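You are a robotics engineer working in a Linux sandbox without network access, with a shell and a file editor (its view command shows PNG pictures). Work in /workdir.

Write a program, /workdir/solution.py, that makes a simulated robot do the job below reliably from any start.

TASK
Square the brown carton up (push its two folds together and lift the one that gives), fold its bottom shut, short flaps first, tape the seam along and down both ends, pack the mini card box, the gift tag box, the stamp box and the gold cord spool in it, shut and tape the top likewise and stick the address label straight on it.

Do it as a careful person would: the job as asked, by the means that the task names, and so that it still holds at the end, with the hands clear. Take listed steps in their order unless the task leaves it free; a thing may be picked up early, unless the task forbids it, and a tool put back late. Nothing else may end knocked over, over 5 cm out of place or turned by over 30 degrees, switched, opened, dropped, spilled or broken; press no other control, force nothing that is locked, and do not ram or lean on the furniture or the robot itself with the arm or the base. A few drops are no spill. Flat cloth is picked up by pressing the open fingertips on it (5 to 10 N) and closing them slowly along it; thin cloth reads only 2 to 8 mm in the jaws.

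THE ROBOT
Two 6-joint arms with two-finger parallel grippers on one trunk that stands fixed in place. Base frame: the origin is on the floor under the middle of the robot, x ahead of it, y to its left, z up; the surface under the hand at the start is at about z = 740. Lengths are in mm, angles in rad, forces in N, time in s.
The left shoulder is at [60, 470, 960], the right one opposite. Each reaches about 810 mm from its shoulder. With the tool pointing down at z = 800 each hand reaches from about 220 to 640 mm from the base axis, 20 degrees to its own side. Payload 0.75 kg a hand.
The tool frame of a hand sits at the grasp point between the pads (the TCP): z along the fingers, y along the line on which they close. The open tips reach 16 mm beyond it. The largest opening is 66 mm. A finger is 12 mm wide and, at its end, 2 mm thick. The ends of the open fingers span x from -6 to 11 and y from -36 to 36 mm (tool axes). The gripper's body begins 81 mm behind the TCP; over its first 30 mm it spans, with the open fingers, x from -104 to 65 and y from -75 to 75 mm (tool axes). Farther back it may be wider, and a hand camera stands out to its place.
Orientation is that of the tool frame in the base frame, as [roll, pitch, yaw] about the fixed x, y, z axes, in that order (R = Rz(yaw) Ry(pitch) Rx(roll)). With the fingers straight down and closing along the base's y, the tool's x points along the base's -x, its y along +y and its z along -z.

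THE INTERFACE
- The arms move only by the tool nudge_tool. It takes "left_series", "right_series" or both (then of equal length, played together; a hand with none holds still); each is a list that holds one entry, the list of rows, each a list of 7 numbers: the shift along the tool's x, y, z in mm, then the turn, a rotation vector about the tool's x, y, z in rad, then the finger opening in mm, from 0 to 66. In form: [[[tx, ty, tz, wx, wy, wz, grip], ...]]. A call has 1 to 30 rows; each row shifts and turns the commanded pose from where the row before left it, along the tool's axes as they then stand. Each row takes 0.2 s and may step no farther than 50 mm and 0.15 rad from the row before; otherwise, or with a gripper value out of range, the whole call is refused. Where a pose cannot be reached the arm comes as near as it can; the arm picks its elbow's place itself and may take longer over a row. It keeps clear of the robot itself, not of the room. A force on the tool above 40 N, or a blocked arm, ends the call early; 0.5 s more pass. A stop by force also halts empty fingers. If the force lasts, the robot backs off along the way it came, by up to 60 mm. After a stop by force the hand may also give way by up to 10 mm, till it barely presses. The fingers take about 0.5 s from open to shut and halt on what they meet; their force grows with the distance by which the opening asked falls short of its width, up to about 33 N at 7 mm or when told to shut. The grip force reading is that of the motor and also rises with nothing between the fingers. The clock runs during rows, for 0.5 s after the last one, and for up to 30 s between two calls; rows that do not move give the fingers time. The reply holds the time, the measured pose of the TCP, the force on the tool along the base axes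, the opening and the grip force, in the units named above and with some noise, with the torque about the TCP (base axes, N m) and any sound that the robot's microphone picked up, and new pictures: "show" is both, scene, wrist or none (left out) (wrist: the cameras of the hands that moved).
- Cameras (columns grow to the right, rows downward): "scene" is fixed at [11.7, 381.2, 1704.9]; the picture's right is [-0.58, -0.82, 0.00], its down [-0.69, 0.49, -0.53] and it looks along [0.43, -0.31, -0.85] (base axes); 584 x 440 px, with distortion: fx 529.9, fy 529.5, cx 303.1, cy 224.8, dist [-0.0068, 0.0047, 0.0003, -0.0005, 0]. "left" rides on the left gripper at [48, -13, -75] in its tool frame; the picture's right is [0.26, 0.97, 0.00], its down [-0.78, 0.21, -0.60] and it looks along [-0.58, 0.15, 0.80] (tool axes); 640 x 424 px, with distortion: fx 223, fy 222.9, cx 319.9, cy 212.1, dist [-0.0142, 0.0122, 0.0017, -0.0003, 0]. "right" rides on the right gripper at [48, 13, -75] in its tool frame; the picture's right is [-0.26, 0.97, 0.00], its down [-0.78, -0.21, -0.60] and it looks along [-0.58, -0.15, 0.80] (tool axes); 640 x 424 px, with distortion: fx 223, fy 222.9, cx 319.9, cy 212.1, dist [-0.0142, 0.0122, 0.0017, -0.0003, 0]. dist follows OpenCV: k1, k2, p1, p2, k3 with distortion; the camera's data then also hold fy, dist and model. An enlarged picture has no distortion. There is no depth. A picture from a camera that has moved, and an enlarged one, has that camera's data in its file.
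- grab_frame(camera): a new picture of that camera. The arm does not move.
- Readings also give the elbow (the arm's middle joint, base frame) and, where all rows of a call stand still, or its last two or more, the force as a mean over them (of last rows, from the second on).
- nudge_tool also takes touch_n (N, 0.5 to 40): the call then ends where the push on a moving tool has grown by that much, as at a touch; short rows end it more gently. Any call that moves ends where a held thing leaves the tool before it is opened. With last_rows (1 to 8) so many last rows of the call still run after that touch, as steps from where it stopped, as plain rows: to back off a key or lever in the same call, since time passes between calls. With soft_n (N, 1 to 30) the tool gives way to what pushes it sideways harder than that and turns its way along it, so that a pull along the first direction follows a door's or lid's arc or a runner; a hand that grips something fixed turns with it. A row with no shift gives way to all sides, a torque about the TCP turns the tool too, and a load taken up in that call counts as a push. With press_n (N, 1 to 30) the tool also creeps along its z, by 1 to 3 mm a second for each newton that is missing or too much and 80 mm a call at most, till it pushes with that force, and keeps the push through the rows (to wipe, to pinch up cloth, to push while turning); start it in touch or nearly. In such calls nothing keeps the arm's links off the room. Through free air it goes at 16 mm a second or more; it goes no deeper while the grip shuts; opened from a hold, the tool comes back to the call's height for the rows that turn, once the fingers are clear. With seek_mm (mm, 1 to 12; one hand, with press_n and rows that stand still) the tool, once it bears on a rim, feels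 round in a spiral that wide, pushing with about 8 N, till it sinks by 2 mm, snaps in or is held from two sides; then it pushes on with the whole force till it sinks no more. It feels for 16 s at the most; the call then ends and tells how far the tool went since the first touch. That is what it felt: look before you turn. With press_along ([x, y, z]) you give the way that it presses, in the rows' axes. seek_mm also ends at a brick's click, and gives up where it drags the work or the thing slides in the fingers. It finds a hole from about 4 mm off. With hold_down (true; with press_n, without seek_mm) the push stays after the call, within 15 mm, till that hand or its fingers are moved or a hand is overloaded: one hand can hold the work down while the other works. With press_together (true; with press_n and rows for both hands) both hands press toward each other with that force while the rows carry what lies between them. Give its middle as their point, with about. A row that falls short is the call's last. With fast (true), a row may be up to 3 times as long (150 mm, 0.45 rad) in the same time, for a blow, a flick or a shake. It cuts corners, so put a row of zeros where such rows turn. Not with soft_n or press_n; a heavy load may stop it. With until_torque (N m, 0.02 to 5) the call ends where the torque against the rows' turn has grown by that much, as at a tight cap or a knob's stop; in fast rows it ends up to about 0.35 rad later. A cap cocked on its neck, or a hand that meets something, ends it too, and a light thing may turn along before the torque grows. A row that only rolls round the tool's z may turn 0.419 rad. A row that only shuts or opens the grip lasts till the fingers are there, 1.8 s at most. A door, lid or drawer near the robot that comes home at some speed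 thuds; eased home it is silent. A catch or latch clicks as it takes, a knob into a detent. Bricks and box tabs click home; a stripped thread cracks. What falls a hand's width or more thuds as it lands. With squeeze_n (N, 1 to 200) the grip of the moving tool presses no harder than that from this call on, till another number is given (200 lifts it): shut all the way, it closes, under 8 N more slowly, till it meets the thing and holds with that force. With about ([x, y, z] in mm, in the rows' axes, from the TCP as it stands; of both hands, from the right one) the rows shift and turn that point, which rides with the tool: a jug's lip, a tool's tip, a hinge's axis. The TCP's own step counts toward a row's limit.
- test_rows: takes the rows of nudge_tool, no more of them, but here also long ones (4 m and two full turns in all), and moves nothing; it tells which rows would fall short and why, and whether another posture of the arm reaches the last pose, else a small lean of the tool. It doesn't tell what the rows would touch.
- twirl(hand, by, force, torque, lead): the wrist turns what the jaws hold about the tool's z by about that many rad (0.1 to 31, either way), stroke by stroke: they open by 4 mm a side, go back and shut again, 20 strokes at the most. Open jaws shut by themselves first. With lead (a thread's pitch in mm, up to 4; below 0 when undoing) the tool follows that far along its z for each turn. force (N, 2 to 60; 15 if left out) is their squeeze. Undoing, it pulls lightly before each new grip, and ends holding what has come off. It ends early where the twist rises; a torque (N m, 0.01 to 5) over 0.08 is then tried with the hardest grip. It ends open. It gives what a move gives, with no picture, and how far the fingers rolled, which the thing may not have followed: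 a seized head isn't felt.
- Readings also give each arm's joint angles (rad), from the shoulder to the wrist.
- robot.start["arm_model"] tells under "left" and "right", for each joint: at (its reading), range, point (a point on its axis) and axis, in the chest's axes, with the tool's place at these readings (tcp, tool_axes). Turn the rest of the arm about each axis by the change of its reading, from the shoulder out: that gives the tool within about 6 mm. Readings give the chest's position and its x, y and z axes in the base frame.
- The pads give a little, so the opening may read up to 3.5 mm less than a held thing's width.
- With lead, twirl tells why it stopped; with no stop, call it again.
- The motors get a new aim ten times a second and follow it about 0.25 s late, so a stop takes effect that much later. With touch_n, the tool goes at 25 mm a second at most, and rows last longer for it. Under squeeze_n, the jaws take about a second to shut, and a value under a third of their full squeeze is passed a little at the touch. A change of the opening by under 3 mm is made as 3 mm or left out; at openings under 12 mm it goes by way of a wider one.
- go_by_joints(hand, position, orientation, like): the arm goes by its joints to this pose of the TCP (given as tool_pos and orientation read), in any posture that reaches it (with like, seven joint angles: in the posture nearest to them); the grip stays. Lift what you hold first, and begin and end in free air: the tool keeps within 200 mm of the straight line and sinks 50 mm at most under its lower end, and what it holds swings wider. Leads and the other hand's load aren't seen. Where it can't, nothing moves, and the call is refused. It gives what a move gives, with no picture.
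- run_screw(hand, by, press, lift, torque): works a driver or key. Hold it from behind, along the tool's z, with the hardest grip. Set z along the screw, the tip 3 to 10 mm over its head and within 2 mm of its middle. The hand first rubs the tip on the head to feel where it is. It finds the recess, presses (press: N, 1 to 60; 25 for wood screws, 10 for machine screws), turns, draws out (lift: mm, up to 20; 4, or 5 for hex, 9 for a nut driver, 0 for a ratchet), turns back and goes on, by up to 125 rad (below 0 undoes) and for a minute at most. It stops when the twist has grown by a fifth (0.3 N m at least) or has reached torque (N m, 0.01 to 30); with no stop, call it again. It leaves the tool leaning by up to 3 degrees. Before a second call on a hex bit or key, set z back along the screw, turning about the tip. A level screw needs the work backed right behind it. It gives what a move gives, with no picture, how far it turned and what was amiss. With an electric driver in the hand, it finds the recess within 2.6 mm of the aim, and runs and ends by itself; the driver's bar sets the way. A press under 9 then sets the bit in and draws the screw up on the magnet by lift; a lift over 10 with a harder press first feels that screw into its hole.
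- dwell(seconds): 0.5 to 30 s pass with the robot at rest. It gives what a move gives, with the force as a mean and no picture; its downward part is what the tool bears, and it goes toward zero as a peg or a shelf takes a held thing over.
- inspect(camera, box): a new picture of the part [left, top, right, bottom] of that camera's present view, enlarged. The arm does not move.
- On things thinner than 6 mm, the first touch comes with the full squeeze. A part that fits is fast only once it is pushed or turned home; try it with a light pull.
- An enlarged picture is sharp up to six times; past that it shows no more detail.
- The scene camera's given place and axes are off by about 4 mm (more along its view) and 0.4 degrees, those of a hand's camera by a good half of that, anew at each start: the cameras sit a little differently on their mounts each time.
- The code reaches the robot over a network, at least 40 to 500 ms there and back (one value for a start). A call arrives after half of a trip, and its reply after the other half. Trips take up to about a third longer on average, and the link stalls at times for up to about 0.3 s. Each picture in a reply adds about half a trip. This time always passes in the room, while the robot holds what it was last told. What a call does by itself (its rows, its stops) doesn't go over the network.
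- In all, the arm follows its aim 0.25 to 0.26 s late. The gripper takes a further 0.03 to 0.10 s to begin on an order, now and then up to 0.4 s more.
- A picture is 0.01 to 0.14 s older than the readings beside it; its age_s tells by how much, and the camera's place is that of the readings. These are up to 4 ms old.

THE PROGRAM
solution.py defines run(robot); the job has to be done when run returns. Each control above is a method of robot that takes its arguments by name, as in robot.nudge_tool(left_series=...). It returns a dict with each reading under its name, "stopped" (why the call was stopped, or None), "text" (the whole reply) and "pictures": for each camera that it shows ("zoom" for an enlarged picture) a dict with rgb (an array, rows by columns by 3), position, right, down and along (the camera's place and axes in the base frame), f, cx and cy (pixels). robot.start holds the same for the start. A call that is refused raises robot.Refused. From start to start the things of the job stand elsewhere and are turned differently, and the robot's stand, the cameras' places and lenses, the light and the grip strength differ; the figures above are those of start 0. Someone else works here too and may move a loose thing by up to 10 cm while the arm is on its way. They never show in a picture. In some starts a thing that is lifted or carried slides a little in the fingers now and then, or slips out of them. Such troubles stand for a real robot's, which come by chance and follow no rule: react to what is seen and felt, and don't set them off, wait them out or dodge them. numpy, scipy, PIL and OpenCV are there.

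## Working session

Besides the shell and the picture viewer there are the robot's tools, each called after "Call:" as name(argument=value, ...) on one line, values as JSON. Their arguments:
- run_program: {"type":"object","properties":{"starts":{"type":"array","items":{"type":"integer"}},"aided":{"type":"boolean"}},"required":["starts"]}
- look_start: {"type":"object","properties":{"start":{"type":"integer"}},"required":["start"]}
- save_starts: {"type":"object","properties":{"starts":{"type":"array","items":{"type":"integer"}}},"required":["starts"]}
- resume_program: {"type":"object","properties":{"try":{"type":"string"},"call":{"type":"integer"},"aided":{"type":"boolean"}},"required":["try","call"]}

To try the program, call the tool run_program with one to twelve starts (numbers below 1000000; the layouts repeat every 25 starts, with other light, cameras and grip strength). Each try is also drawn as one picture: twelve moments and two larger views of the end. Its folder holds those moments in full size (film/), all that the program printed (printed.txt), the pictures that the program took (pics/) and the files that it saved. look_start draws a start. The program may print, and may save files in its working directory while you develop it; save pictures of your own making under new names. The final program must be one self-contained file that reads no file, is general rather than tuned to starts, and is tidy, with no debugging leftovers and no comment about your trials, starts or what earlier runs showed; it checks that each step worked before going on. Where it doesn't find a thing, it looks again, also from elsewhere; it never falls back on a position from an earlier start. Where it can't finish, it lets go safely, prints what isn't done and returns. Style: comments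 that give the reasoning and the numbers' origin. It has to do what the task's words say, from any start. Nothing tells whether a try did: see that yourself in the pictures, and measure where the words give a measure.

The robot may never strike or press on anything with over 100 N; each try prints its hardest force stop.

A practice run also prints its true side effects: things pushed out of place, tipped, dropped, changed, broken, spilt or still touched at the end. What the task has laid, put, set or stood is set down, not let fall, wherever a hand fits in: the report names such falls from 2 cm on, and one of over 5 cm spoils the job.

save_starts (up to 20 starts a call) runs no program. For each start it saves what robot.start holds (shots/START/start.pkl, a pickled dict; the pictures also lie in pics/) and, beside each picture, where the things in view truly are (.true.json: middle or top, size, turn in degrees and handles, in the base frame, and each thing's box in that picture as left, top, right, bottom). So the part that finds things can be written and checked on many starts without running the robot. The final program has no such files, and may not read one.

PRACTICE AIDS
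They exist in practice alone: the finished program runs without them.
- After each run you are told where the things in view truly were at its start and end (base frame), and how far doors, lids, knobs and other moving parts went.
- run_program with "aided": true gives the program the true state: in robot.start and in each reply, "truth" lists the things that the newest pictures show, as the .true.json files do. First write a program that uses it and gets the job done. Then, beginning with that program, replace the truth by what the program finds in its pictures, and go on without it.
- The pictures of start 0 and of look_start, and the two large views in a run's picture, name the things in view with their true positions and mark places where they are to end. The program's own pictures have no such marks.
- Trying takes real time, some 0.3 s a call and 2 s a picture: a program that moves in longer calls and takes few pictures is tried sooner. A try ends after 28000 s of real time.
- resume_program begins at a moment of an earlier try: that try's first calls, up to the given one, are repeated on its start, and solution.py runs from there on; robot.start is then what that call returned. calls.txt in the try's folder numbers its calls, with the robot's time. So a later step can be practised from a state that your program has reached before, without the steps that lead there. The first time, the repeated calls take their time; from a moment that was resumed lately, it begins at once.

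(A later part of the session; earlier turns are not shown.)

```bash
cd /workdir && cat src/d_cal.py src/e_plan.py src/f_things.py
```

```text
# ---------------------------------------------------------------------------
# Calibration. The joint readings are off by constant angles and every camera sits a little off its stated
# place. The leaflet is rich in corners and stands still, so all cameras look at it, the hands from six
# postures each, and the errors are those that make all rays to the same corner meet.
# ---------------------------------------------------------------------------
LEAFLET_MIDDLE_Z = TABLE + 130      # it leans back about 25 degrees behind the work place
LEAFLET_LEAN = 25 * DEG
# Camera place, row of the picture that sees the leaflet (degrees below its middle) and roll of the view,
# for the left hand; the right one mirrors them. They spread all six joint angles widely.
SURVEY = [((320, 450, 1150), -30, -80), ((250, 430, 1240), 10, -70), ((280, 130, 1070), -30, -10),
          ((420, 210, 1240), -30, 10), ((300, 260, 1190), -30, 70), ((410, 370, 1190), -30, 100)]


def gaze(arm, eye, target, row, roll):
    """Tool pose that puts its camera at `eye` and sees `target` at the given row angle, clear of the fingers."""
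    seen = arm.camera[:3, :3] @ unit([-0.03 * arm.chain.side, np.tan(row), 1])
    R = axes(np.asarray(target, float) - eye, x=-Z) @ rz(roll) @ axes(seen, x=X).T
    return pose(eye - R @ arm.camera[:3, 3], R)


def find_leaflet(view):
    """Middle of the dark print on white that stands behind the work place."""
    rgb = view.rgb.astype(np.float32)
    grey = rgb.mean(-1)
    paper = cv2.morphologyEx(rgb, cv2.MORPH_CLOSE, np.ones((5, 5)))
    white = (paper[..., 2] > 0.68 * paper[..., 0]) & (paper.mean(-1) > np.median(grey))
    rows, columns = np.nonzero(white & (grey < 0.85 * paper.mean(-1)))
    P = view.hit(np.c_[columns, rows], LEAFLET_MIDDLE_Z)
    P = P[(P[:, 0] > 600) & (P[:, 0] < 1050) & (np.abs(P[:, 1]) < 400)]
    if len(P) < 30:
        return np.array([800.0, 0.0, LEAFLET_MIDDLE_Z])
    return np.median(P, 0)


def leaflet_tracks(views, middle):
    """Pixels of the same leaflet corners in many views: arrays of corner number, view number and pixel."""
    u, v = np.meshgrid(np.arange(-330, 330, 0.8), np.arange(-260, 260, 0.8))
    plane = middle - u[..., None] * Y - v[..., None] * np.array([np.sin(LEAFLET_LEAN), 0, np.cos(LEAFLET_LEAN)])
    sift = cv2.SIFT_create(2500, contrastThreshold=0.02)
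    maps, flats, keys = [], [], []
    for view in views:
        # Drawn onto the leaflet's rough plane, all views look alike whatever their slant.
        maps.append(view.project(plane).astype(np.float32))
        grey = sample(cv2.cvtColor(view.rgb, cv2.COLOR_RGB2GRAY), maps[-1]).astype(np.float32)
        flats.append(np.clip(grey * 220 / max(np.percentile(grey, 97), 20), 0, 255).astype(np.uint8))
        mask = cv2.erode(view.holds(maps[-1]).astype(np.uint8), np.ones((9, 9))) * (cv2.blur(flats[-1], (21, 21)) > 60)
        points, codes = sift.detectAndCompute(flats[-1], mask.astype(np.uint8))
        keys.append((np.array([p.pt for p in points], np.float32), codes))

    def link(a, b):
        if min(len(keys[a][0]), len(keys[b][0])) < 20:
            return None, []
        pairs = cv2.BFMatcher().knnMatch(keys[a][1], keys[b][1], k=2)
        i, j = np.array([(m.queryIdx, m.trainIdx) for m, n in pairs if m.distance < 0.8 * n.distance], int).reshape(-1, 2).T
        H, good = cv2.findHomography(keys[a][0][i], keys[b][0][j], cv2.RANSAC, 2.5) if len(i) > 12 else (None, None)
        return (H, keys[a][0][i[good.ravel() > 0]]) if H is not None and good.sum() >= 15 else (None, [])

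    def detail(image):
        image = image.astype(np.float32)
        wide = cv2.GaussianBlur(image, (0, 0), 7)
        return np.clip(128 + 200 * (cv2.GaussianBlur(image, (0, 0), 1.0) - wide) / (wide + 25), 0, 255).astype(np.uint8)

    richest = np.argsort([-len(k[0]) * (view.name != "scene") for k, view in zip(keys, views)])[:3]
    links = max(([link(a, b) for b in range(len(views))] for a in richest),
                key=lambda found: sum(np.sqrt(len(p)) for _, p in found) - np.sqrt(max(len(p) for _, p in found)))
    first = int(np.argmax([len(p) for _, p in links]))
    shared = np.concatenate([p for k, (_, p) in enumerate(links) if k != first and len(p)] or [np.zeros((0, 2))])
    if len(shared) < 60:
        raise Trouble("the cameras found too little in common to calibrate the arms")
    mask = np.zeros(u.shape, np.uint8)
    mask[tuple(shared[:, ::-1].astype(int).T)] = 1
    base = detail(flats[first])
    corners = cv2.goodFeaturesToTrack(base, 160, 0.02, 14, mask=cv2.dilate(mask, np.ones((17, 17))), blockSize=9)
    tracks = []
    for k, (H, _) in enumerate(links):
        if H is None:
            continue
        over = detail(cv2.warpPerspective(flats[k], H, u.shape[::-1], flags=cv2.INTER_LINEAR | cv2.WARP_INVERSE_MAP))
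        moved, found, _ = cv2.calcOpticalFlowPyrLK(base, over, corners, None, winSize=(25, 25), maxLevel=1)
        places = sample(maps[k], cv2.perspectiveTransform(moved, H)[:, 0])
        for n, (a, b) in enumerate(zip(corners[:, 0], moved[:, 0])):
            patches = [cv2.getRectSubPix(image, (25, 25), tuple(map(float, p))) for image, p in ((base, a), (over, b))]
            if found[n] and np.linalg.norm(a - b) < 8 and cv2.matchTemplate(*patches, cv2.TM_CCOEFF_NORMED)[0, 0] > 0.8:
                tracks.append((n, k, *places[n]))
    tracks = np.array(tracks)
    tracks = tracks[np.bincount(tracks[:, 0].astype(int))[tracks[:, 0].astype(int)] >= 4]
    return np.unique(tracks[:, 0], return_inverse=True)[1], tracks[:, 1].astype(int), tracks[:, 2:]


def adjust(rig, views, angles, tracks):
    """Bundle adjustment: sets joint offsets and camera mounts, and returns the corners and the rays' miss (mm)."""
    corner, seen_in, pixels = tracks
    local = np.zeros((len(corner), 3))
    for k, view in enumerate(views):
        local[seen_in == k] = view.rays(pixels[seen_in == k]) @ view.T[:3, :3]
    stated = camera_pose(rig.lenses["scene"])
    # Expected size of each error, from the robot's description; then a small error of each single view,
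    # for the arm's flex. A view counts as much as some 20 corners, since its corners err together.
    one_arm = np.r_[np.array([1.5, 1.2, 1.2, 4, 3, 4]) * DEG, [2.0] * 3, [0.25 * DEG] * 3]
    spread = np.r_[one_arm, one_arm, 3, 3, 5, [0.4 * DEG] * 3, np.tile([0.06 * DEG] * 3, len(views))]
    weight = np.sqrt(20 / np.maximum(np.bincount(seen_in), 20))[seen_in] / 0.15

    def misses(x):
        x = x * spread
        cameras = []
        for view, q, wobble in zip(views, angles, x[30:].reshape(-1, 3)):
            if view.name == "scene":
                T = stated @ pose(x[24:27], rot(x[27:30]))
            else:
                arm, e = rig.arms[view.name], x[12 * HANDS.index(view.name):]
                T = arm.chain.forward(q + e[:6]) @ arm.camera @ pose(e[6:9], rot(e[9:12])) @ pose(R=rot(wobble))
            cameras.append(T)
        cameras = np.array(cameras)[seen_in]
        d, eye = np.einsum("nij,nj->ni", cameras[:, :3, :3], local), cameras[:, :3, 3]
        across = np.eye(3) - d[:, :, None] * d[:, None, :]
        A, b = np.zeros((corner.max() + 1, 3, 3)), np.zeros((corner.max() + 1, 3))
        np.add.at(A, corner, across * trust[:, None, None])
        np.add.at(b, corner, np.einsum("nij,nj->ni", across, eye) * trust[:, None])
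        points = np.linalg.solve(A + 1e-9 * np.eye(3), b[..., None])[..., 0]
        return np.einsum("nij,nj->ni", across, points[corner] - eye), points

    x, trust = np.zeros(len(spread)), np.ones(len(corner))
    for _ in range(4):
        x = least_squares(lambda x: np.r_[(misses(x)[0] * (weight * np.sqrt(trust))[:, None]).ravel(), x], x,
                          method="lm", max_nfev=5 * len(x)).x
        miss = np.linalg.norm(misses(x)[0], axis=1)
        trust = 1 / (1 + (miss / (2.5 * np.median(miss))) ** 4)
    points = misses(x)[1]
    x = x * spread
    for k, h in enumerate(HANDS):
        arm, e = rig.arms[h], x[12 * k:]
        arm.aim_q = arm.aim_q + e[:6] - arm.offset
        arm.offset, arm.mount = e[:6], pose(e[6:9], rot(e[9:12]))
    rig.scene_pose = stated @ pose(x[24:27], rot(x[27:30]))
    return points, np.median(miss)


def calibrate(rig):
    """Returns points of the leaflet."""
    middle = find_leaflet(rig.look("scene"))
    outline = middle + np.array([[s * 65, t * 220, s * 140] for s in (-1, 1) for t in (-1, 1)])
    views, angles = [], []
    for h, arm in rig.arms.items():
        # Rows count from the commanded pose, which the readings do not tell; a move to a given pose fixes it.
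        rig.jump(h, arm.q - [0, 0.05, 0, 0, 0, 0])
    for number, (eye, row, roll) in enumerate(SURVEY):
        goals = {}
        for h, arm in rig.arms.items():
            side = arm.chain.side
            T = gaze(arm, np.array(eye) * [1, side, 1], middle, row * DEG, side * roll * DEG)
            goals[h] = [arm.chain.inverse(T, flip=False)]
        rig.play(rig.rows_of(**goals))
        rig.call("dwell", seconds=0.6)      # a picture is older than its readings, so the arms must be at rest
        for h in HANDS + ("scene",) * (number in (0, 2)):
            views.append(rig.look(h, outline, margin=1.0))
            angles.append(rig.arms[h].read_q if h != "scene" else None)
    tracks = leaflet_tracks(views, middle)
    counts = np.bincount(tracks[1], minlength=len(views))
    points, miss = adjust(rig, views, angles, tracks)
    for h in HANDS:
        if sum(n >= 15 for n, view in zip(counts, views) if view.name == h) < 4 or miss > 1.0:
            raise Trouble("the %s arm could not be calibrated" % h)
    return points


# ---------------------------------------------------------------------------
# Keeping clear. An arm is covered by balls, everything else by boxes (pose, half size).
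# ---------------------------------------------------------------------------
TIP = 16.0      # the fingertips reach this far beyond the TCP


def tip_pose(point, R):
    """Tool pose that has the middle of its fingertips at this point."""
    return pose(np.asarray(point, float) - TIP * R[:, 2], R)


def box(T, low, high):
    """The box between two corners given in the frame T."""
    low, high = np.array(low, float), np.array(high, float)
    return T @ pose((low + high) / 2), np.abs(high - low) / 2


def box_corners(boxes):
    signs = np.array([[i, j, k] for i in (-1, 1) for j in (-1, 1) for k in (-1, 1)])
    return np.concatenate([at(T, signs * half) for T, half in boxes])


def hand_balls(width, side):
    """Rows of x, y, z, radius (tool frame) and the clearance wanted, which is least near the fingertips."""
    balls = []
    for back in (9, 16, 25, 36, 50, 66, 82):
        # Seen in the hand cameras: a finger widens and thickens by 0.39 mm for each mm behind its tip.
        wide, thick = min(4 + 0.39 * back, 28), min(2 + 0.39 * back, 26)
        balls += [(i * (wide - thick / 2), j * (width + thick) / 2, TIP - back, thick / 2, 0.12 * (back - 9))
                  for i in (-1, 0, 1) for j in (-1, 1)]
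    balls += [(x, y, -86, 14, 10) for x in (-8, 8) for y in (-62, -40, -14, 14, 40, 62)]               # rail
    balls += [(56, -13 * side, -81, 15, 10), (35, -13 * side, -95, 14, 10)]                            # camera
    balls += [(x, y, z, 20, 10) for x in (-50, -74, -98) for y in (-9, 9) for z in (-108, -132)]       # bracket
    balls += [(0, 0, -120, 28, 12), (0, 0, -160, 38, 12), (0, 0, -200, 44, 12)]                        # wrist
    return np.array(balls, float)


def arm_balls(arm, Q, width=None):
    """Middles (postures x balls x 3), radii and wanted clearances of an arm and of what it carries."""
    chain, Q = arm.chain, np.atleast_2d(Q)
    hand = hand_balls(arm.grip if width is None else width, chain.side)
    if arm.carried is not None:
        hand = np.vstack([hand, arm.carried])
    upper = Rotation.from_euler("ZY", np.c_[Q[:, 0], Q[:, 1] + chain.crook]).as_matrix()
    fore = Rotation.from_euler("ZY", np.c_[Q[:, 0], Q[:, 1] + Q[:, 2]]).as_matrix()
    R = fore @ Rotation.from_euler("ZYZ", Q[:, 3:]).as_matrix()
    elbow = chain.shoulder + chain.upper * upper[:, :, 2]
    wrist = elbow + chain.fore * fore[:, :, 2]
    share = np.linspace(0, 0.84, 6)[None, :, None]
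    middles = np.concatenate([wrist[:, None] + (hand[:, :3] + chain.hand * Z) @ R.transpose(0, 2, 1),
                              elbow[:, None] + share * (wrist - elbow)[:, None]], 1)
    return middles, np.r_[hand[:, 3], [42.0] * 6], np.r_[hand[:, 4], [15.0] * 6]


class Obstacles:
    def __init__(self, boxes, other=None):
        """other: the balls of the other arm, as arm_balls gives them for one posture."""
        self.frames = np.array([inv(T)[:3] for T, _ in boxes])
        self.halves = np.array([half for _, half in boxes])
        self.other = other

    def beside(self, other):
        both = copy.copy(self)
        both.other = other
        return both

    def distance(self, P):
        """From each point to the nearest obstacle; below zero inside one."""
        local = (P @ self.frames[:, :, :3].reshape(-1, 3).T).reshape(P.shape[:-1] + (-1, 3)) + self.frames[:, :, 3]
        beyond = np.abs(local) - self.halves
        d = (np.linalg.norm(np.maximum(beyond, 0), axis=-1) + np.minimum(beyond.max(-1), 0)).min(-1)
        if self.other is not None:
            middles, radii, _ = self.other
            apart = cdist(P.reshape(-1, 3), middles[0]) - radii - 12     # the robot keeps a margin to itself
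            d = np.minimum(d, apart.min(-1).reshape(d.shape))
        return d

    def crowding(self, balls):
        """For each posture, by how much (mm) the arm comes nearer than it should."""
        middles, radii, wanted = balls
        return (radii + wanted - self.distance(middles)).max(-1)


def leans(z, spread, step=10):
    """Directions up to `spread` degrees from z, each with a cost that is 1 at 30 degrees."""
    R = axes(z, x=[0.3, 0.1, 1])
    return [((tilt / 30) ** 2, R @ rz(a) @ ry(tilt * DEG) @ Z) for tilt in np.arange(0, spread + 1, step)
            for a in np.linspace(0, 2 * np.pi, max(1, round(360 * np.sin(tilt * DEG) / step)), endpoint=False)]


def stances(z, spread, closing=None, step=10):
    """Tool rotations that lean from z, with costs; they close as nearly as can be along `closing`, or any way."""
    if closing is not None:
        return [(cost, axes(d, y=s * np.asarray(closing))) for cost, d in leans(z, spread, step) for s in (1, -1)]
    return [(cost, axes(d, x=[0.3, 0.1, 1]) @ rz(a * DEG)) for cost, d in leans(z, spread, step) for a in range(0, 360, 30)]


def strain(arm, q):
    """Cost of a posture near a joint stop, near the stretched arm or with the wrist straight."""
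    chain = arm.chain
    room = min(chain.room(q), chain.room(q - arm.offset), abs(q[4]) - 8 * DEG) / DEG
    spare = (chain.upper + chain.fore) * (1 - np.cos((q[2] - chain.crook) / 2))       # mm of reach that are left
    return 100.0 if room < 4 or spare < 12 else max(0.0, 18 - room, (32 - spare) * 0.8) ** 2 / 150


def choose(arm, options, path, scenes, width=None, limit=12.0, steady=True):
    """The best of the options (cost, choice): path(choice) gives tool poses, each to keep clear of its scene.

    Returns the cost and the choice; 3 mm of missing clearance cost as much as a lean of 30 degrees.
    """
    best, chosen, known = limit, None, {}

    def rate(k, T):
        key = (k, T.round(3).tobytes())      # many options share their first or their last pose
        if key not in known:
            q = arm.solve(T)
            cost = strain(arm, q)
            if cost < best:
                scene = scenes if isinstance(scenes, Obstacles) else scenes[k]
                cost += max(0.0, scene.crowding(arm_balls(arm, q, width))[0]) / 3
            known[key] = cost, q
        return known[key]

    for cost, choice in sorted(options, key=lambda option: option[0]):
        if cost >= best:
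            break
        poses, worst, Q = path(choice), 0.0, {}
        for k in [0, len(poses) - 1] + list(range(1, len(poses) - 1)):
            extra, Q[k] = rate(k, poses[k])
            worst = max(worst, extra)
            if cost + worst >= best:
                break
        else:
            steps = np.abs(np.diff([Q[k] for k in sorted(Q)], axis=0))
            cost += worst + 0.03 * np.abs(Q[0] - arm.aim_q).sum() + 0.1 * steps.sum() + 100 * (steady and (steps > 1.2).any())
            if cost < best:
                best, chosen = cost, choice
    return best, chosen


def choose_both(arms, options, path, scenes, width=None, limit=12.0):
    """As choose, for two arms that move together: options by hand and path(hand, choice). Each has first pick once."""
    best, chosen = 2 * limit, None
    for first, second in (HANDS, HANDS[::-1]):
        cost, choice = choose(arms[first], options[first], lambda c: path(first, c), scenes, width, min(limit, best))
        if choice is None:
            break
        shared = [scene.beside(arm_balls(arms[first], arms[first].solve(T), width)) for scene, T in zip(scenes, path(first, choice))]
        more, other = choose(arms[second], options[second], lambda c: path(second, c), shared, width, min(limit, best - cost))
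        if other is not None:
            best, chosen = cost + more, {first: choice, second: other}
    return best, chosen


def route(arm, goal, scene):
    """Postures through which the arm gets to the goal; away from both ends it keeps 15 mm more than wanted."""
    start = arm.aim_q
    ends = arm_balls(arm, [start, goal])
    spare = -scene.crowding(ends) - 1

    def free(a, b):
        balls = arm_balls(arm, np.linspace(a, b, int(np.abs(a - b).max() / 0.035) + 3))
        away = np.linalg.norm(balls[0][:, None] - ends[0][None], axis=-1).max(-1)
        return all(-scene.crowding(balls) >= np.minimum(15, (spare + 0.08 * away).min(-1)))

    def length(*postures):
        return sum(np.linalg.norm((a - b) * [1, 1, 1, 0.4, 0.4, 0.3]) for a, b in zip(postures, postures[1:]))

    if free(start, goal):
        return [goal]
    dice = np.random.default_rng(0)
    for scatter in (0.25, 0.5):
        # Ways round lie mostly above the straight way, where shoulder and elbow are drawn up.
        stops = start + dice.uniform(-0.1, 1.1, (120, 1)) * (goal - start) + scatter * dice.normal([0, -0.7, -0.4, 0, 0, 0], 1, (120, 6))
        stops = sorted((q for q in stops if arm.chain.room(q) > 0.1 and q[4] * np.sign(goal[4]) > 0.25), key=lambda q: length(start, q, goal))
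        outs, ins = [], []
        for q in stops:
            out, home = free(start, q), free(q, goal)
            if out and home:
                return [q, goal]
            outs += [q] * out
            ins += [q] * home
        for a, b in sorted(((a, b) for a in outs for b in ins), key=lambda pair: length(start, *pair, goal))[:60]:
            if free(a, b):
                return [a, b, goal]
    raise Trouble("the %s arm finds no free way" % arm.name)

# ---------------------------------------------------------------------------
# The things. Their sizes were measured in enlarged pictures.
# ---------------------------------------------------------------------------
BOARD = 3.5
LONG, SHORT, FLAP = 220.0, 160.0, 80.0
WALL_HALF = (47.0, 50.5)        # half height of the short and of the long walls: the long flaps shut over the short ones


class Carton:
    """Four walls round the z axis of the frame T: 0 and 2 are the short ones, at +x and -x, 1 and 3 the long ones.

    skew is the angle between neighbouring walls (90 degrees when square). folds[end, wall] is how far a flap is
    folded in; end 0 is at +z, and that is always the end being worked on.
    """

    def __init__(self, T, skew, folds):
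        self.T, self.skew, self.folds = T, skew, np.array(folds, float)

    def but(self, T=None, skew=None, folds=None):
        """A copy with these changes; folds gives new angles of end 0 by wall."""
        other = Carton(self.T if T is None else T, self.skew if skew is None else skew, self.folds)
        for wall, angle in (folds or {}).items():
            other.folds[0, wall] = angle
        return other

    def upended(self):
        """The same carton with its ends' numbers swapped, by half a turn of the frame about x."""
        return Carton(self.T @ pose(R=rx(np.pi)), np.pi - self.skew, self.folds[::-1][:, [0, 3, 2, 1]])

    def wall(self, i):
        """Frame in the middle of a wall's board: x points outward, y along the wall."""
        R = rz((self.skew - np.pi / 2, np.pi / 2)[i % 2] + np.pi * (i // 2))
        middle = (LONG / 2 * X, SHORT / 2 * level(self.skew))[i % 2] * (1, -1)[i // 2]
        return self.T @ pose(middle + R[:, 0] * BOARD / 2, R)

    def flap(self, i, angle=None, end=0):
        """Frame in the middle of a flap's fold: x points out of its outer face, z to its free edge."""
        angle = self.folds[end, i] if angle is None else angle
        return self.wall(i) @ pose(R=rx(np.pi * end)) @ pose(WALL_HALF[i % 2] * Z, ry(-angle))

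    def boxes(self, stubs=()):
        """Walls and flaps; of the flaps of end 0 that are named in stubs, which a hand works on, only the inner half."""
        plates = []
        for i in range(4):
            half = (SHORT, LONG)[i % 2] / 2
            plates.append((self.wall(i), np.array([BOARD / 2, half, WALL_HALF[i % 2]])))
            plates += [box(self.flap(i, end=end), [-BOARD / 2, BOARD - half, 0], [BOARD / 2, half - BOARD, FLAP / (1 + (end == 0 and i in stubs))])
                       for end in (0, 1)]
        return plates

    def middle(self):
        """Middle of gravity."""
        plates = self.boxes()
        return np.average([T[:3, 3] for T, _ in plates], 0, [half.prod() for _, half in plates])

    def floor(self):
        """Frame on the table under the wall that the carton lies on: x along it, y toward the top flaps."""
        return pose([*self.wall(3)[:2, 3], TABLE], rz(heading(self.T[:3, 0])))

    def on_table(self, clear=0.0):
        return self.but(T=shifted(self.T, (TABLE + clear - box_corners(self.boxes())[:, 2].min()) * Z))


def lying_carton(floor, skew, folds=np.zeros((2, 4))):
    """The carton on a long wall, bottom flaps toward the robot."""
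    return Carton(floor @ pose(SHORT / 2 * np.array([np.cos(skew), 0, np.sin(skew)]) + BOARD * Z, rx(np.pi / 2)), skew, folds)


# The tape gun's frame: origin in the middle of its roller, x from the handle to the roller, z along the roller,
# upward as it lies on its side.
ROLLER = 11.8
GUN_HEIGHT = 30.0
GUN_ROLL = np.array([-104.5, 58.5, 0])


def gun_boxes(G):
    return [box(G, [-160, 4, -30], [-50, 113, 29]), box(G, [-60, -14, -30], [13, 40, 26]), box(G, [-302, 19, -19], [-160, 43, 17])]


def gun_balls():
    """As hand_balls, in the gun's frame; the roller itself is left out, since it is meant to touch."""
    rim = [(*(GUN_ROLL + 40 * level(a))[:2], z, 15, 6) for a in np.arange(8) * np.pi / 4 for z in (-15, 14)]
    return np.array(rim + [(x, 31, 0, 19, 8) for x in (-200, -230, -260, -285)] + [(-38, 12, z, 16, 2) for z in (-14, 10)], float)


GUN_TIP = np.array([-184.0, 31, -16])


def gun_grip(tilt):
    """The hand takes the handle just behind the roll, where the weight twists the grip least, leaning forward (degrees)."""
    return tip_pose(GUN_TIP + [0.7 * tilt, 0, 0], axes(ry(-tilt * DEG) @ -Z, y=-Y))


GUN_MIDDLE = np.array([-120.0, 50, 0])
GUN_HELD = np.array([-184.0, 31, -5])


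def gun_pose(roller, elevation, way):
    """The gun upright, with its handle pointing along `way` and raised by the elevation (degrees)."""
    return pose(roller, axes(np.cross(Z, way), x=-np.cos(elevation * DEG) * way - np.sin(elevation * DEG) * Z))


# Size of each of the goods, and its place in the carton: toward the left arm, across and above the floor. They
# are piled up at one end, so that the short flap at the other end has room to be creased.
GOODS = {"mini card box": ((120, 56, 34), (34, 38, 0)), "gift tag box": ((104, 54, 28), (36, -38, 0)),
         "stamp box": ((70, 48, 30), (35, 38, 34)), "gold cord spool": ((46, 46, 34), (35, -38, 28))}
ON_GOODS = 108      # degrees at which the other short flap comes to lie on the pile


def good_boxes(name, G):
    size = np.array(GOODS[name][0], float)
    return [box(G, -size / 2 * [1, 1, 0], size * [0.5, 0.5, 1])]


def good_balls(size):
    """As hand_balls, in the frame on the middle of a good's foot."""
    r = size[2] / 2
    return np.array([(x * (size[0] / 2 - r + 3), y * (size[1] / 2 - r + 3), r, r, 4) for x in (-1, 0, 1) for y in (-1, 1)])


LABEL = (114.0, 76.0)       # its frame lies on the middle of the edge that sticks out, with x along the label
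```

```bash
cd /workdir && sed -n 1,330p src/h_job.py
```

```text
# ---------------------------------------------------------------------------
# The job.
# ---------------------------------------------------------------------------
HOLD_DOWN = 14.0                # N on the carton, so that the table's friction bears the push on one flap
SPRING_BACK = 0.585             # a flap that is let go keeps this share of the angle at which it was held
FLAP_SPRING = (42.0, 58.0)      # N mm that a short and a long flap's fold take, for the root of each degree of a slow push


class Job:
    def __init__(self, robot):
        self.rig = Rig(robot)
        self.carton = None
        self.things = {"table": [box(np.eye(4), [-300, -1500, TABLE - 200], [1500, 1500, TABLE])],
                       "stand": [box(np.eye(4), [-300, -640, 0], [180, 640, 840])]}

    # -- Getting about ------------------------------------------------------

    def scene(self, carton=None, without=(), more=(), other=None, stubs=()):
        """What an arm has to keep clear of; other is (hand, pose or None) for the other arm."""
        carton = carton or self.carton
        boxes = [b for name, some in self.things.items() if name not in without for b in some] + list(more)
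        if carton is not None and "carton" not in without:
            boxes += carton.boxes(stubs)
        if other is not None:
            arm = self.rig.arms[other[0]]
            other = arm_balls(arm, arm.aim_q if other[1] is None else arm.solve(other[1]))
        return Obstacles(boxes, other)

    def pick(self, hand, options, path, scenes, what, width=0.0):
        cost, choice = choose(self.rig.arms[hand], options, path, scenes, width)
        if choice is None:
            raise Trouble("the %s hand has no room to %s" % (hand, what))
        NOTE("pick", what, hand, cost, choice)
        if cost > 3: WHY(self.rig.arms[hand], path(choice), scenes, width)
        return choice

    def travel(self, **poses):
        """Bring the hands to these poses by free ways: both at once, unless they would meet."""
        rig = self.rig
        goals = {h: rig.arms[h].solve(T) for h, T in poses.items()}
        if len(goals) == 2:
            joints = rig.rows_of(**{h: route(rig.arms[h], q, self.scene()) for h, q in goals.items()})
            (a, radii_a, _), (b, radii_b, _) = (arm_balls(rig.arms[h], joints[h]) for h in HANDS)
            apart = np.array([(cdist(p, q) - radii_a[:, None] - radii_b).min() for p, q in zip(a, b)])
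            if apart.min() > min(40, apart[0] - 1, apart[-1] - 1):
                return self.ran(rig.play(joints))
        for h, q in goals.items():
            way = route(rig.arms[h], q, self.scene(other=(HANDS[h == "left"], None)))
            self.ran(rig.play(rig.rows_of(**{h: way})))

    def ran(self, through):
        if not through:
            raise Trouble("an arm met something that it should not have")

    def approach(self, back=50.0, speed=100.0, **poses):
        """Travel to just behind these poses, then go in along the fingers."""
        self.travel(**{h: T @ pose(-back * Z) for h, T in poses.items()})
        self.ran(self.rig.move(speed=speed, rest=1, **poses))

    def park(self, *hands):
        """Hands up and out to their sides."""
        down = axes(-Z, x=-X)
        self.travel(**{h: pose([300, self.rig.arms[h].chain.side * 470, 1060], down) for h in hands or HANDS})

    # -- Squaring -----------------------------------------------------------

    def square_up(self):
        rig, C = self.rig, self.carton.floor()
        way = C[:3, :3]
        # skew, distance of the fingertip from the fold that stays down, elevation of the fingers (degrees, mm, degrees)
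        sweep = np.array([[0, 148, 55], [10, 147, 53], [20, 146, 50], [35, 143, 44], [50, 140, 38], [65, 138, 33],
                          [80, 138, 30], [92, 138, 30], [104, 138, 32], [116, 138, 35]], float)
        scenes = [self.scene(lying_carton(C, max(2, skew) * DEG)) for skew in sweep[:, 0]]

        def pin(R, y=-128.5, z=BOARD + 1.5):
            return tip_pose(at(C, [35, y, z]), R)

        def lifting(choice, preload=True):
            place, steep, bearing, side = choice
            poses = []
            for skew, r, elevation in sweep:
                elevation = (elevation + steep * max(0, 1 - skew / 50)) * DEG
                z = way @ (np.cos(elevation) * level(np.pi - bearing * DEG) - np.sin(elevation) * Z)
                r = r if preload else max(r, 166 - skew / 8)
                point = [LONG / 2, place, -1 if preload else 3] + ry(-skew * DEG) @ [r, 0, -BOARD * np.sin(skew * DEG)]
                poses.append(tip_pose(at(C, point), axes(z, y=side * Z)) @ pose([0, side * OPEN / 2, 0]))
            return poses

        options = stances(way @ [0, 1, -1], 30, closing=Z, step=5)
        R = self.pick("left", options, lambda R: [pin(R)] * len(scenes), scenes, "hold the carton down")
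        options = [((abs(place + 35) / 60) ** 2 + (steep / 20) ** 2 + (bearing / 40) ** 2, (place, steep, bearing, side))
                   for place in (-72, -55, -35, 0, 35, 70) for steep in (0, 7, 14, 20) for bearing in range(-20, 51, 10) for side in (1, -1)]
        choice = self.pick("right", options, lambda c: lifting(c, False), scenes, "lift the fold", OPEN)
        arc = lifting(choice)
        outside = shifted(arc[0], way @ [22, 0, 8])
        rig.left.grip, rig.right.grip = 0, OPEN
        self.travel(left=pin(R, -160, 45), right=shifted(outside, 70 * Z))
        rig.move(left=pin(R, -148, 10), right=outside, speed=80)
        rig.move(left=pin(R, -148, -6), speed=25, rest=2)
        height = lambda: at(rig.left.now, TIP * Z)[2] - TABLE
        floor = height()
        rig.move(left=[pin(R, -148, floor + 4.5), pin(R, -139, floor + 4.5)], speed=20, rest=2)
        error = height() - floor - 4.5
        NOTE("floor", floor, error)
        rig.move(left=pin(R, -123, floor + 4.5 - error), speed=20, rest=1)
        NOTE("in", height() - floor)
        rig.move(left=pin(R, -122, floor - 11), speed=20, rest=1)
        NOTE("down", height() - floor)
        TELL(self, "pin")
        rig.move(right=[shifted(outside, -9 * Z), arc[0]], speed=25, rest=1)
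        TELL(self, "wedge")
        rig.move(right=arc[1:3], speed=40, rest=1)
        TELL(self, "20")
        rig.move(right=arc[3:5], speed=60, rest=1)
        TELL(self, "50")
        rig.move(right=arc[5:8], speed=60, rest=1)
        TELL(self, "92")
        self.arc, self.C, self.R = arc, C, R

    # -- Turning the carton -------------------------------------------------

    def facing(self, pair, *cartons):
        """Which of the two walls of a pair each hand works on: the one that looks toward its shoulder."""
        toward = sum(c.wall(pair)[:3, 0] @ Y for c in cartons or [self.carton])
        return {"left": pair + 2 * (toward < 0), "right": pair + 2 * (toward >= 0)}

    def roll(self, pair, rising, place, bearing):
        """A quarter turn of the carton that stands with its shut end up; the way `rising` (its frame) comes to point up.

        Only the pads have friction, so each open hand straddles an edge and presses one pad's end on a wall, near the
        corner that is to rise. That makes a free pivot: the lifted carton tips by its own weight, till it hangs beyond
        the angle at which its lowest edge passes under the pivot. That edge is set down, and the carton rolled over it.
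        """
        rig, carton = self.rig, self.carton
        up = np.round(carton.T[2, :3])
        corners = at(inv(carton.T), box_corners(carton.boxes()))
        edge = corners[np.argmin(corners @ (up + rising))]
        pivot = rising * ((SHORT, LONG)[pair] / 2 - 17) + up * 26
        hang = 64 * DEG
        axis, spin = np.cross(rising, up), wrap(bearing - heading(carton.T[:3, 0]))
        last = carton.but(T=pose([*place, 0], rz(spin) @ carton.T[:3, :3] @ rot(axis * np.pi / 2))).on_table()
        landing = [last.but(T=last.T @ turn_about(edge, axis * (a - np.pi / 2))) for a in np.linspace(hang - 6 * DEG, np.pi / 2, 4)]
        hanging = at(landing[0].T, pivot) - 0.3 * (at(last.T, pivot) - at(landing[0].T, pivot))
        cartons = [carton]
        for s in np.linspace(0, 1, 7)[1:]:
            R = rz(s * s * spin) @ carton.T[:3, :3] @ rot(axis * s * hang)
            way = (1 - s * s) * at(carton.T, pivot) + s * s * hanging
            cartons.append(carton.but(T=pose(way - R @ pivot, R)).on_table(14 * (s > 0.6)))
        cartons += landing
        walls, scenes = self.facing(pair, *cartons), [self.scene(c) for c in cartons]
        turns = [np.arctan2(c.T[2, :3] @ rising, c.T[2, :3] @ up) for c in cartons]

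        def holding(hand, choice, off=0.0):
            round_, tilt, slant, side = choice
            poses = []
            for c, turn in zip(cartons, turns):
                n = c.wall(walls[hand])[:3, 0]
                point = at(c.T, pivot)
                point = point + n * (n @ (c.wall(walls[hand])[:3, 3] - point) + BOARD / 2 + off)
                free = c.T[:3, :3] @ rot(-axis * (round_ * DEG + turn - np.clip(1.2 * (turn - 22 * DEG), 0, 50 * DEG))) @ up
                across = np.sin(tilt * DEG) * free - np.cos(tilt * DEG) * n
                z = rot(across * slant * DEG) @ (-np.cos(tilt * DEG) * free - np.sin(tilt * DEG) * n)
                poses.append(tip_pose(point + across * OPEN / 2, axes(z, y=side * across)))
            return poses

        options = [(((a - 25) / 60) ** 2 + (slant / 25) ** 2 + abs(tilt - 42) / 20, (a, tilt, slant, side))
                   for a in range(-15, 66, 10) for tilt in (42, 50) for slant in (-30, -15, 0, 15, 30) for side in (1, -1)]
        choices = {h: self.pick(h, options, lambda c: holding(h, c, 3), scenes, "take hold of the carton", OPEN) for h in HANDS}
        rig.left.grip = rig.right.grip = OPEN
        self.approach(back=40, **{h: holding(h, c, 8)[0] for h, c in choices.items()})
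        rig.settle(*HANDS, tries=1)
        paths = {h: [rig.arms[h].pressing(T, -7 * c.wall(walls[h])[:3, 0], [0, -choice[-1] * OPEN / 2, TIP])
                     for T, c in zip(holding(h, choice), cartons)] for h, choice in choices.items()}
        rig.move(speed=30, rest=1, **{h: p[0] for h, p in paths.items()})
        def say(l, g):
            k = TELL(self, l, g); print('      pads', *[np.round(at(inv(k.T), at(rig.arms[h].now, [0, -choices[h][-1] * OPEN / 2, TIP])) - pivot) for h in HANDS]); return k
        say("squeezed", carton)
        for k in range(1, len(cartons)):
            rig.move(speed=80, **{h: p[k] for h, p in paths.items()})
            got = say("  plan %s %d" % (np.round(cartons[k].T[:3, 3]), turns[k] / DEG), cartons[k])
            assert abs(got.T[2, 3] - cartons[k].T[2, 3]) < 15 and abs(np.arctan2(got.T[2, :3] @ rising, got.T[2, :3] @ up) - turns[k]) < 0.4
        self.carton = last
        away = {h: holding(h, c, 10)[-1] for h, c in choices.items()}
        rig.move(speed=60, **{h: [T, T @ pose(-40 * Z)] for h, T in away.items()})
        self.carton = TELL(self, "turned")

    def stand_up(self, place, bearing):
        """Raise the lying carton by its upper flap, so that this end comes on top; the other end slides on the table."""
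        rig, carton = self.rig, self.carton
        wall = 1 if carton.T[2, 1] > 0 else 3
        axis, spin = np.cross(carton.T[:3, 2], Z), wrap(bearing - heading(carton.T[:3, 0]))
        cartons = []
        for s in np.linspace(0, 1, 10):
            way = carton.T[:3, 3] + s * np.r_[place - carton.T[:2, 3], 0]
            cartons.append(carton.but(T=pose(way, rz(s * spin) @ rot(unit(axis) * s * np.pi / 2) @ carton.T[:3, :3])).on_table())
        scenes = [self.scene(c, stubs=[wall]) for c in cartons]

        def holding(choice):
            aside, slant, side = choice
            grasp = pose([0, aside, FLAP - 10], axes(rx(slant * DEG) @ -Z, y=side * X))
            return [c.flap(wall) @ grasp for c in cartons]

        def path(choice):
            poses = holding(choice)
            return [poses[0] @ pose(-45 * Z)] + poses

        options = [((aside / 50) ** 2 + (slant / 45) ** 2, (aside, slant, side))
                   for aside in range(-60, 61, 20) for slant in range(-50, 51, 10) for side in (1, -1)]
        choice = self.pick("right", options, path, scenes[:1] + scenes, "take the carton by a flap", 30.0)
        poses = holding(choice)
        rig.right.grip = 36
        self.approach(back=45, right=poses[0])
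        rig.settle("right", tries=1)
        rig.fingers(right=0, squeeze=15, rows=6)
        TELL(self, "gripped")
        for k in range(1, len(cartons), 3):
            rig.move(speed=100, rest=1, right=poses[k:k + 3])
            TELL(self, "  plan %s" % np.round(cartons[k + 2].T[:3, 3]), cartons[k + 2])
        self.carton = cartons[-1]
        rig.fingers(right=36)
        rig.move(speed=80, right=poses[-1] @ pose(-45 * Z))
        self.carton = TELL(self, "stood")

    # -- Flaps --------------------------------------------------------------

    def pushing(self, wall, angles, choice):
        """Tool poses that keep the shut fingertips on a flap while it goes through these angles (degrees)."""
        R, rise, reach, aside = choice
        carton, inward = self.carton, np.sign(angles[-1] - angles[0])
        hinge = carton.wall(wall)[:3, 1]
        return [tip_pose(at(carton.flap(wall, a * DEG), [inward * (BOARD / 2 + 2 + 8 * (a == angles[0])), aside, reach]),
                         rot(-hinge * rise * DEG * (a - angles[0]) / (angles[-1] - angles[0])) @ R) for a in angles]

    def plan_bend(self, moves):
        """Cost and choices for one or two hands; moves has for each its wall, the angles and the places along the flap."""
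        carton, options = self.carton, {}
        steps = zip(*([(wall, a * DEG) for a in angles] for wall, angles, _ in moves.values()))
        scenes = [self.scene(carton.but(folds=dict(step)), stubs=dict(step)) for step in steps]
        for h, (wall, angles, asides) in moves.items():
            first, last = angles[0], angles[-1]
            # A finger's sides spread by 21 degrees, so it must lean more than that from the flap to touch with its tip.
            lean = -15 if last < first else 38 - first / (2 if first < 0 else 3)
            rises = (0, -20) if last < first else (0, 20, 35) if last < 130 else (35, 50, 65)
            steep = carton.wall(wall)[:3, :3] @ [-np.tan(lean * DEG), -asides[0] / 80, -1]
            options[h] = [(cost + abs(rise) / 100 + (64 - reach) / 40 + k / 3, (R, rise, reach, aside)) for cost, R in stances(steep, 30, step=15)
                          for rise in rises for reach in (64, 52) for k, aside in enumerate(asides)]
        if len(moves) == 2:
            return choose_both(self.rig.arms, options, lambda h, c: self.pushing(*moves[h][:2], c), scenes, 0.0)
        (h, move), = moves.items()
        other = self.rig.arms[HANDS[h == "left"]]
        scenes = [scene.beside(arm_balls(other, other.q)) for scene in scenes]
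        cost, choice = choose(self.rig.arms[h], options[h], lambda c: self.pushing(*move[:2], c), scenes, 0.0)
        if choice: WHY(self.rig.arms[h], self.pushing(*move[:2], choice), scenes)
        return cost, choice and {h: choice}

    def bend(self, *alternatives, bearing=()):
        """Push flaps with the shut fingertips, by the best of the alternatives (see plan_bend). Returns the hands' paths.

        The flaps of the hands in `bearing` end lying on something, and those hands then hold the carton down.
        """
        rig, carton = self.rig, self.carton
        cost, choices, moves = min(((*self.plan_bend(moves), moves) for moves in alternatives), key=lambda plan: plan[0])
        if choices is None:
            raise Trouble("the hands have no room to fold the flaps")
        NOTE("bend", cost, *choices.items())
        paths = {}
        for h, (wall, angles, _) in moves.items():
            inward, start, reach = np.sign(angles[-1] - angles[0]), carton.folds[0, wall] / DEG, choices[h][2]
            forces = [HOLD_DOWN if h in bearing and a == angles[-1] else
                      inward * FLAP_SPRING[wall % 2] * np.clip(inward * (a - start), 0, 100) ** 0.5 / reach for a in angles]
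            paths[h] = [rig.arms[h].pressing(T, -force * carton.flap(wall, a * DEG)[:3, 0])
                        for T, a, force in zip(self.pushing(wall, angles, choices[h]), angles, forces)]
            rig.arms[h].grip = 0
        self.approach(**{h: p[0] for h, p in paths.items()})
        for k in range(1, len(angles)):
            rig.move(speed=50, rest=1, **{h: p[k] for h, p in paths.items()})
            TELL(self, "a%d" % angles[k])
        rig.call("dwell", seconds=4)
        self.carton = TELL(self, "held", carton.but(folds={wall: angles[-1] * DEG for wall, angles, _ in moves.values()}))
        return paths

    def let_go(self, paths, walls):
        """Let bent flaps spring back, which they do by about four tenths."""
        self.rig.move(speed=70, **{h: [p[-3], shifted(p[-3] @ pose(-25 * Z), 45 * Z)] for h, p in paths.items()})
        folds = {wall: SPRING_BACK * self.carton.folds[0, wall] for wall in walls}
        self.carton = TELL(self, "creased", self.carton.but(folds=folds))

    def flare(self):
        """Bend the long flaps outward, out of the hand's way. The two pushes cancel, so the carton stays where it is."""
        angles = [10, 0, -15, -30, -45]
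        self.let_go(self.bend(*({"left": (wall, angles, [0]), "right": (4 - wall, angles, [0])} for wall in (1, 3))), (1, 3))

    def crease_top(self):
        """Fold the short flaps over the goods. The free one is bent on down, so that it stays level when let go."""
        walls = self.facing(0)
        self.let_go(self.bend({"left": (walls["left"], [-10, 10, 35, 60, 85, 100] + [ON_GOODS] * 3, [0]),
                               "right": (walls["right"], [-10, 10, 35, 60, 85, 105, 125, 145, 162], [0])}, bearing=["left"]), (0, 2))

    def grips(self, hand, wall, asides, cartons, other=None):
        """Cost and tool poses for holding a flap between the pads while the carton passes through these states."""
        scenes = [self.scene(c, stubs=[wall], other=other) for c in cartons]

        def path(choice):
            aside, slant, side = choice
            poses = [c.flap(wall) @ pose([0, aside, FLAP - 10], axes(rx(slant * DEG) @ -Z, y=side * X)) for c in cartons]
            return [poses[0] @ pose(-45 * Z)] + poses

        options = [(cost + (slant / 45) ** 2, (aside, slant, side)) for cost, aside in asides for slant in range(-50, 51, 10) for side in (1, -1)]
        cost, choice = choose(self.rig.arms[hand], options, path, scenes[:1] + scenes, 30.0)
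        NOTE("grip", hand, wall, cost, choice)
        return cost, choice and path(choice)[1:]

    def fold_short(self, hand, held, angles):
        rig, carton = self.rig, self.carton
        holder = HANDS[hand == "left"]
        wall = self.facing(0)[hand]
        W = carton.wall(wall)[:3, :3]
        corner = 1 if held == (wall + 1) % 4 else -1
        hold = self.grips(holder, held, [((80 - a) / 100, corner * a) for a in (40, 60, 80)], [carton])[1][0]
        scenes = [self.scene(carton.but(folds={wall: a * DEG}), other=(holder, hold)) for a in angles]

        def pushing(choice):
            lean, last, twist, aside = choice
            poses = []
            for a in angles:
                z = W @ [-np.tan(np.interp(a, [0, angles[-1]], [32, last]) * DEG), corner * np.tan(lean * DEG), -1]
                point = [BOARD / 2 + 2, corner * np.interp(a, [30, 80], [63, aside]), 66]
                poses.append(tip_pose(at(carton.flap(wall, a * DEG), point), axes(z, y=rz(twist * DEG) @ W[:, 0])))
            return poses
```

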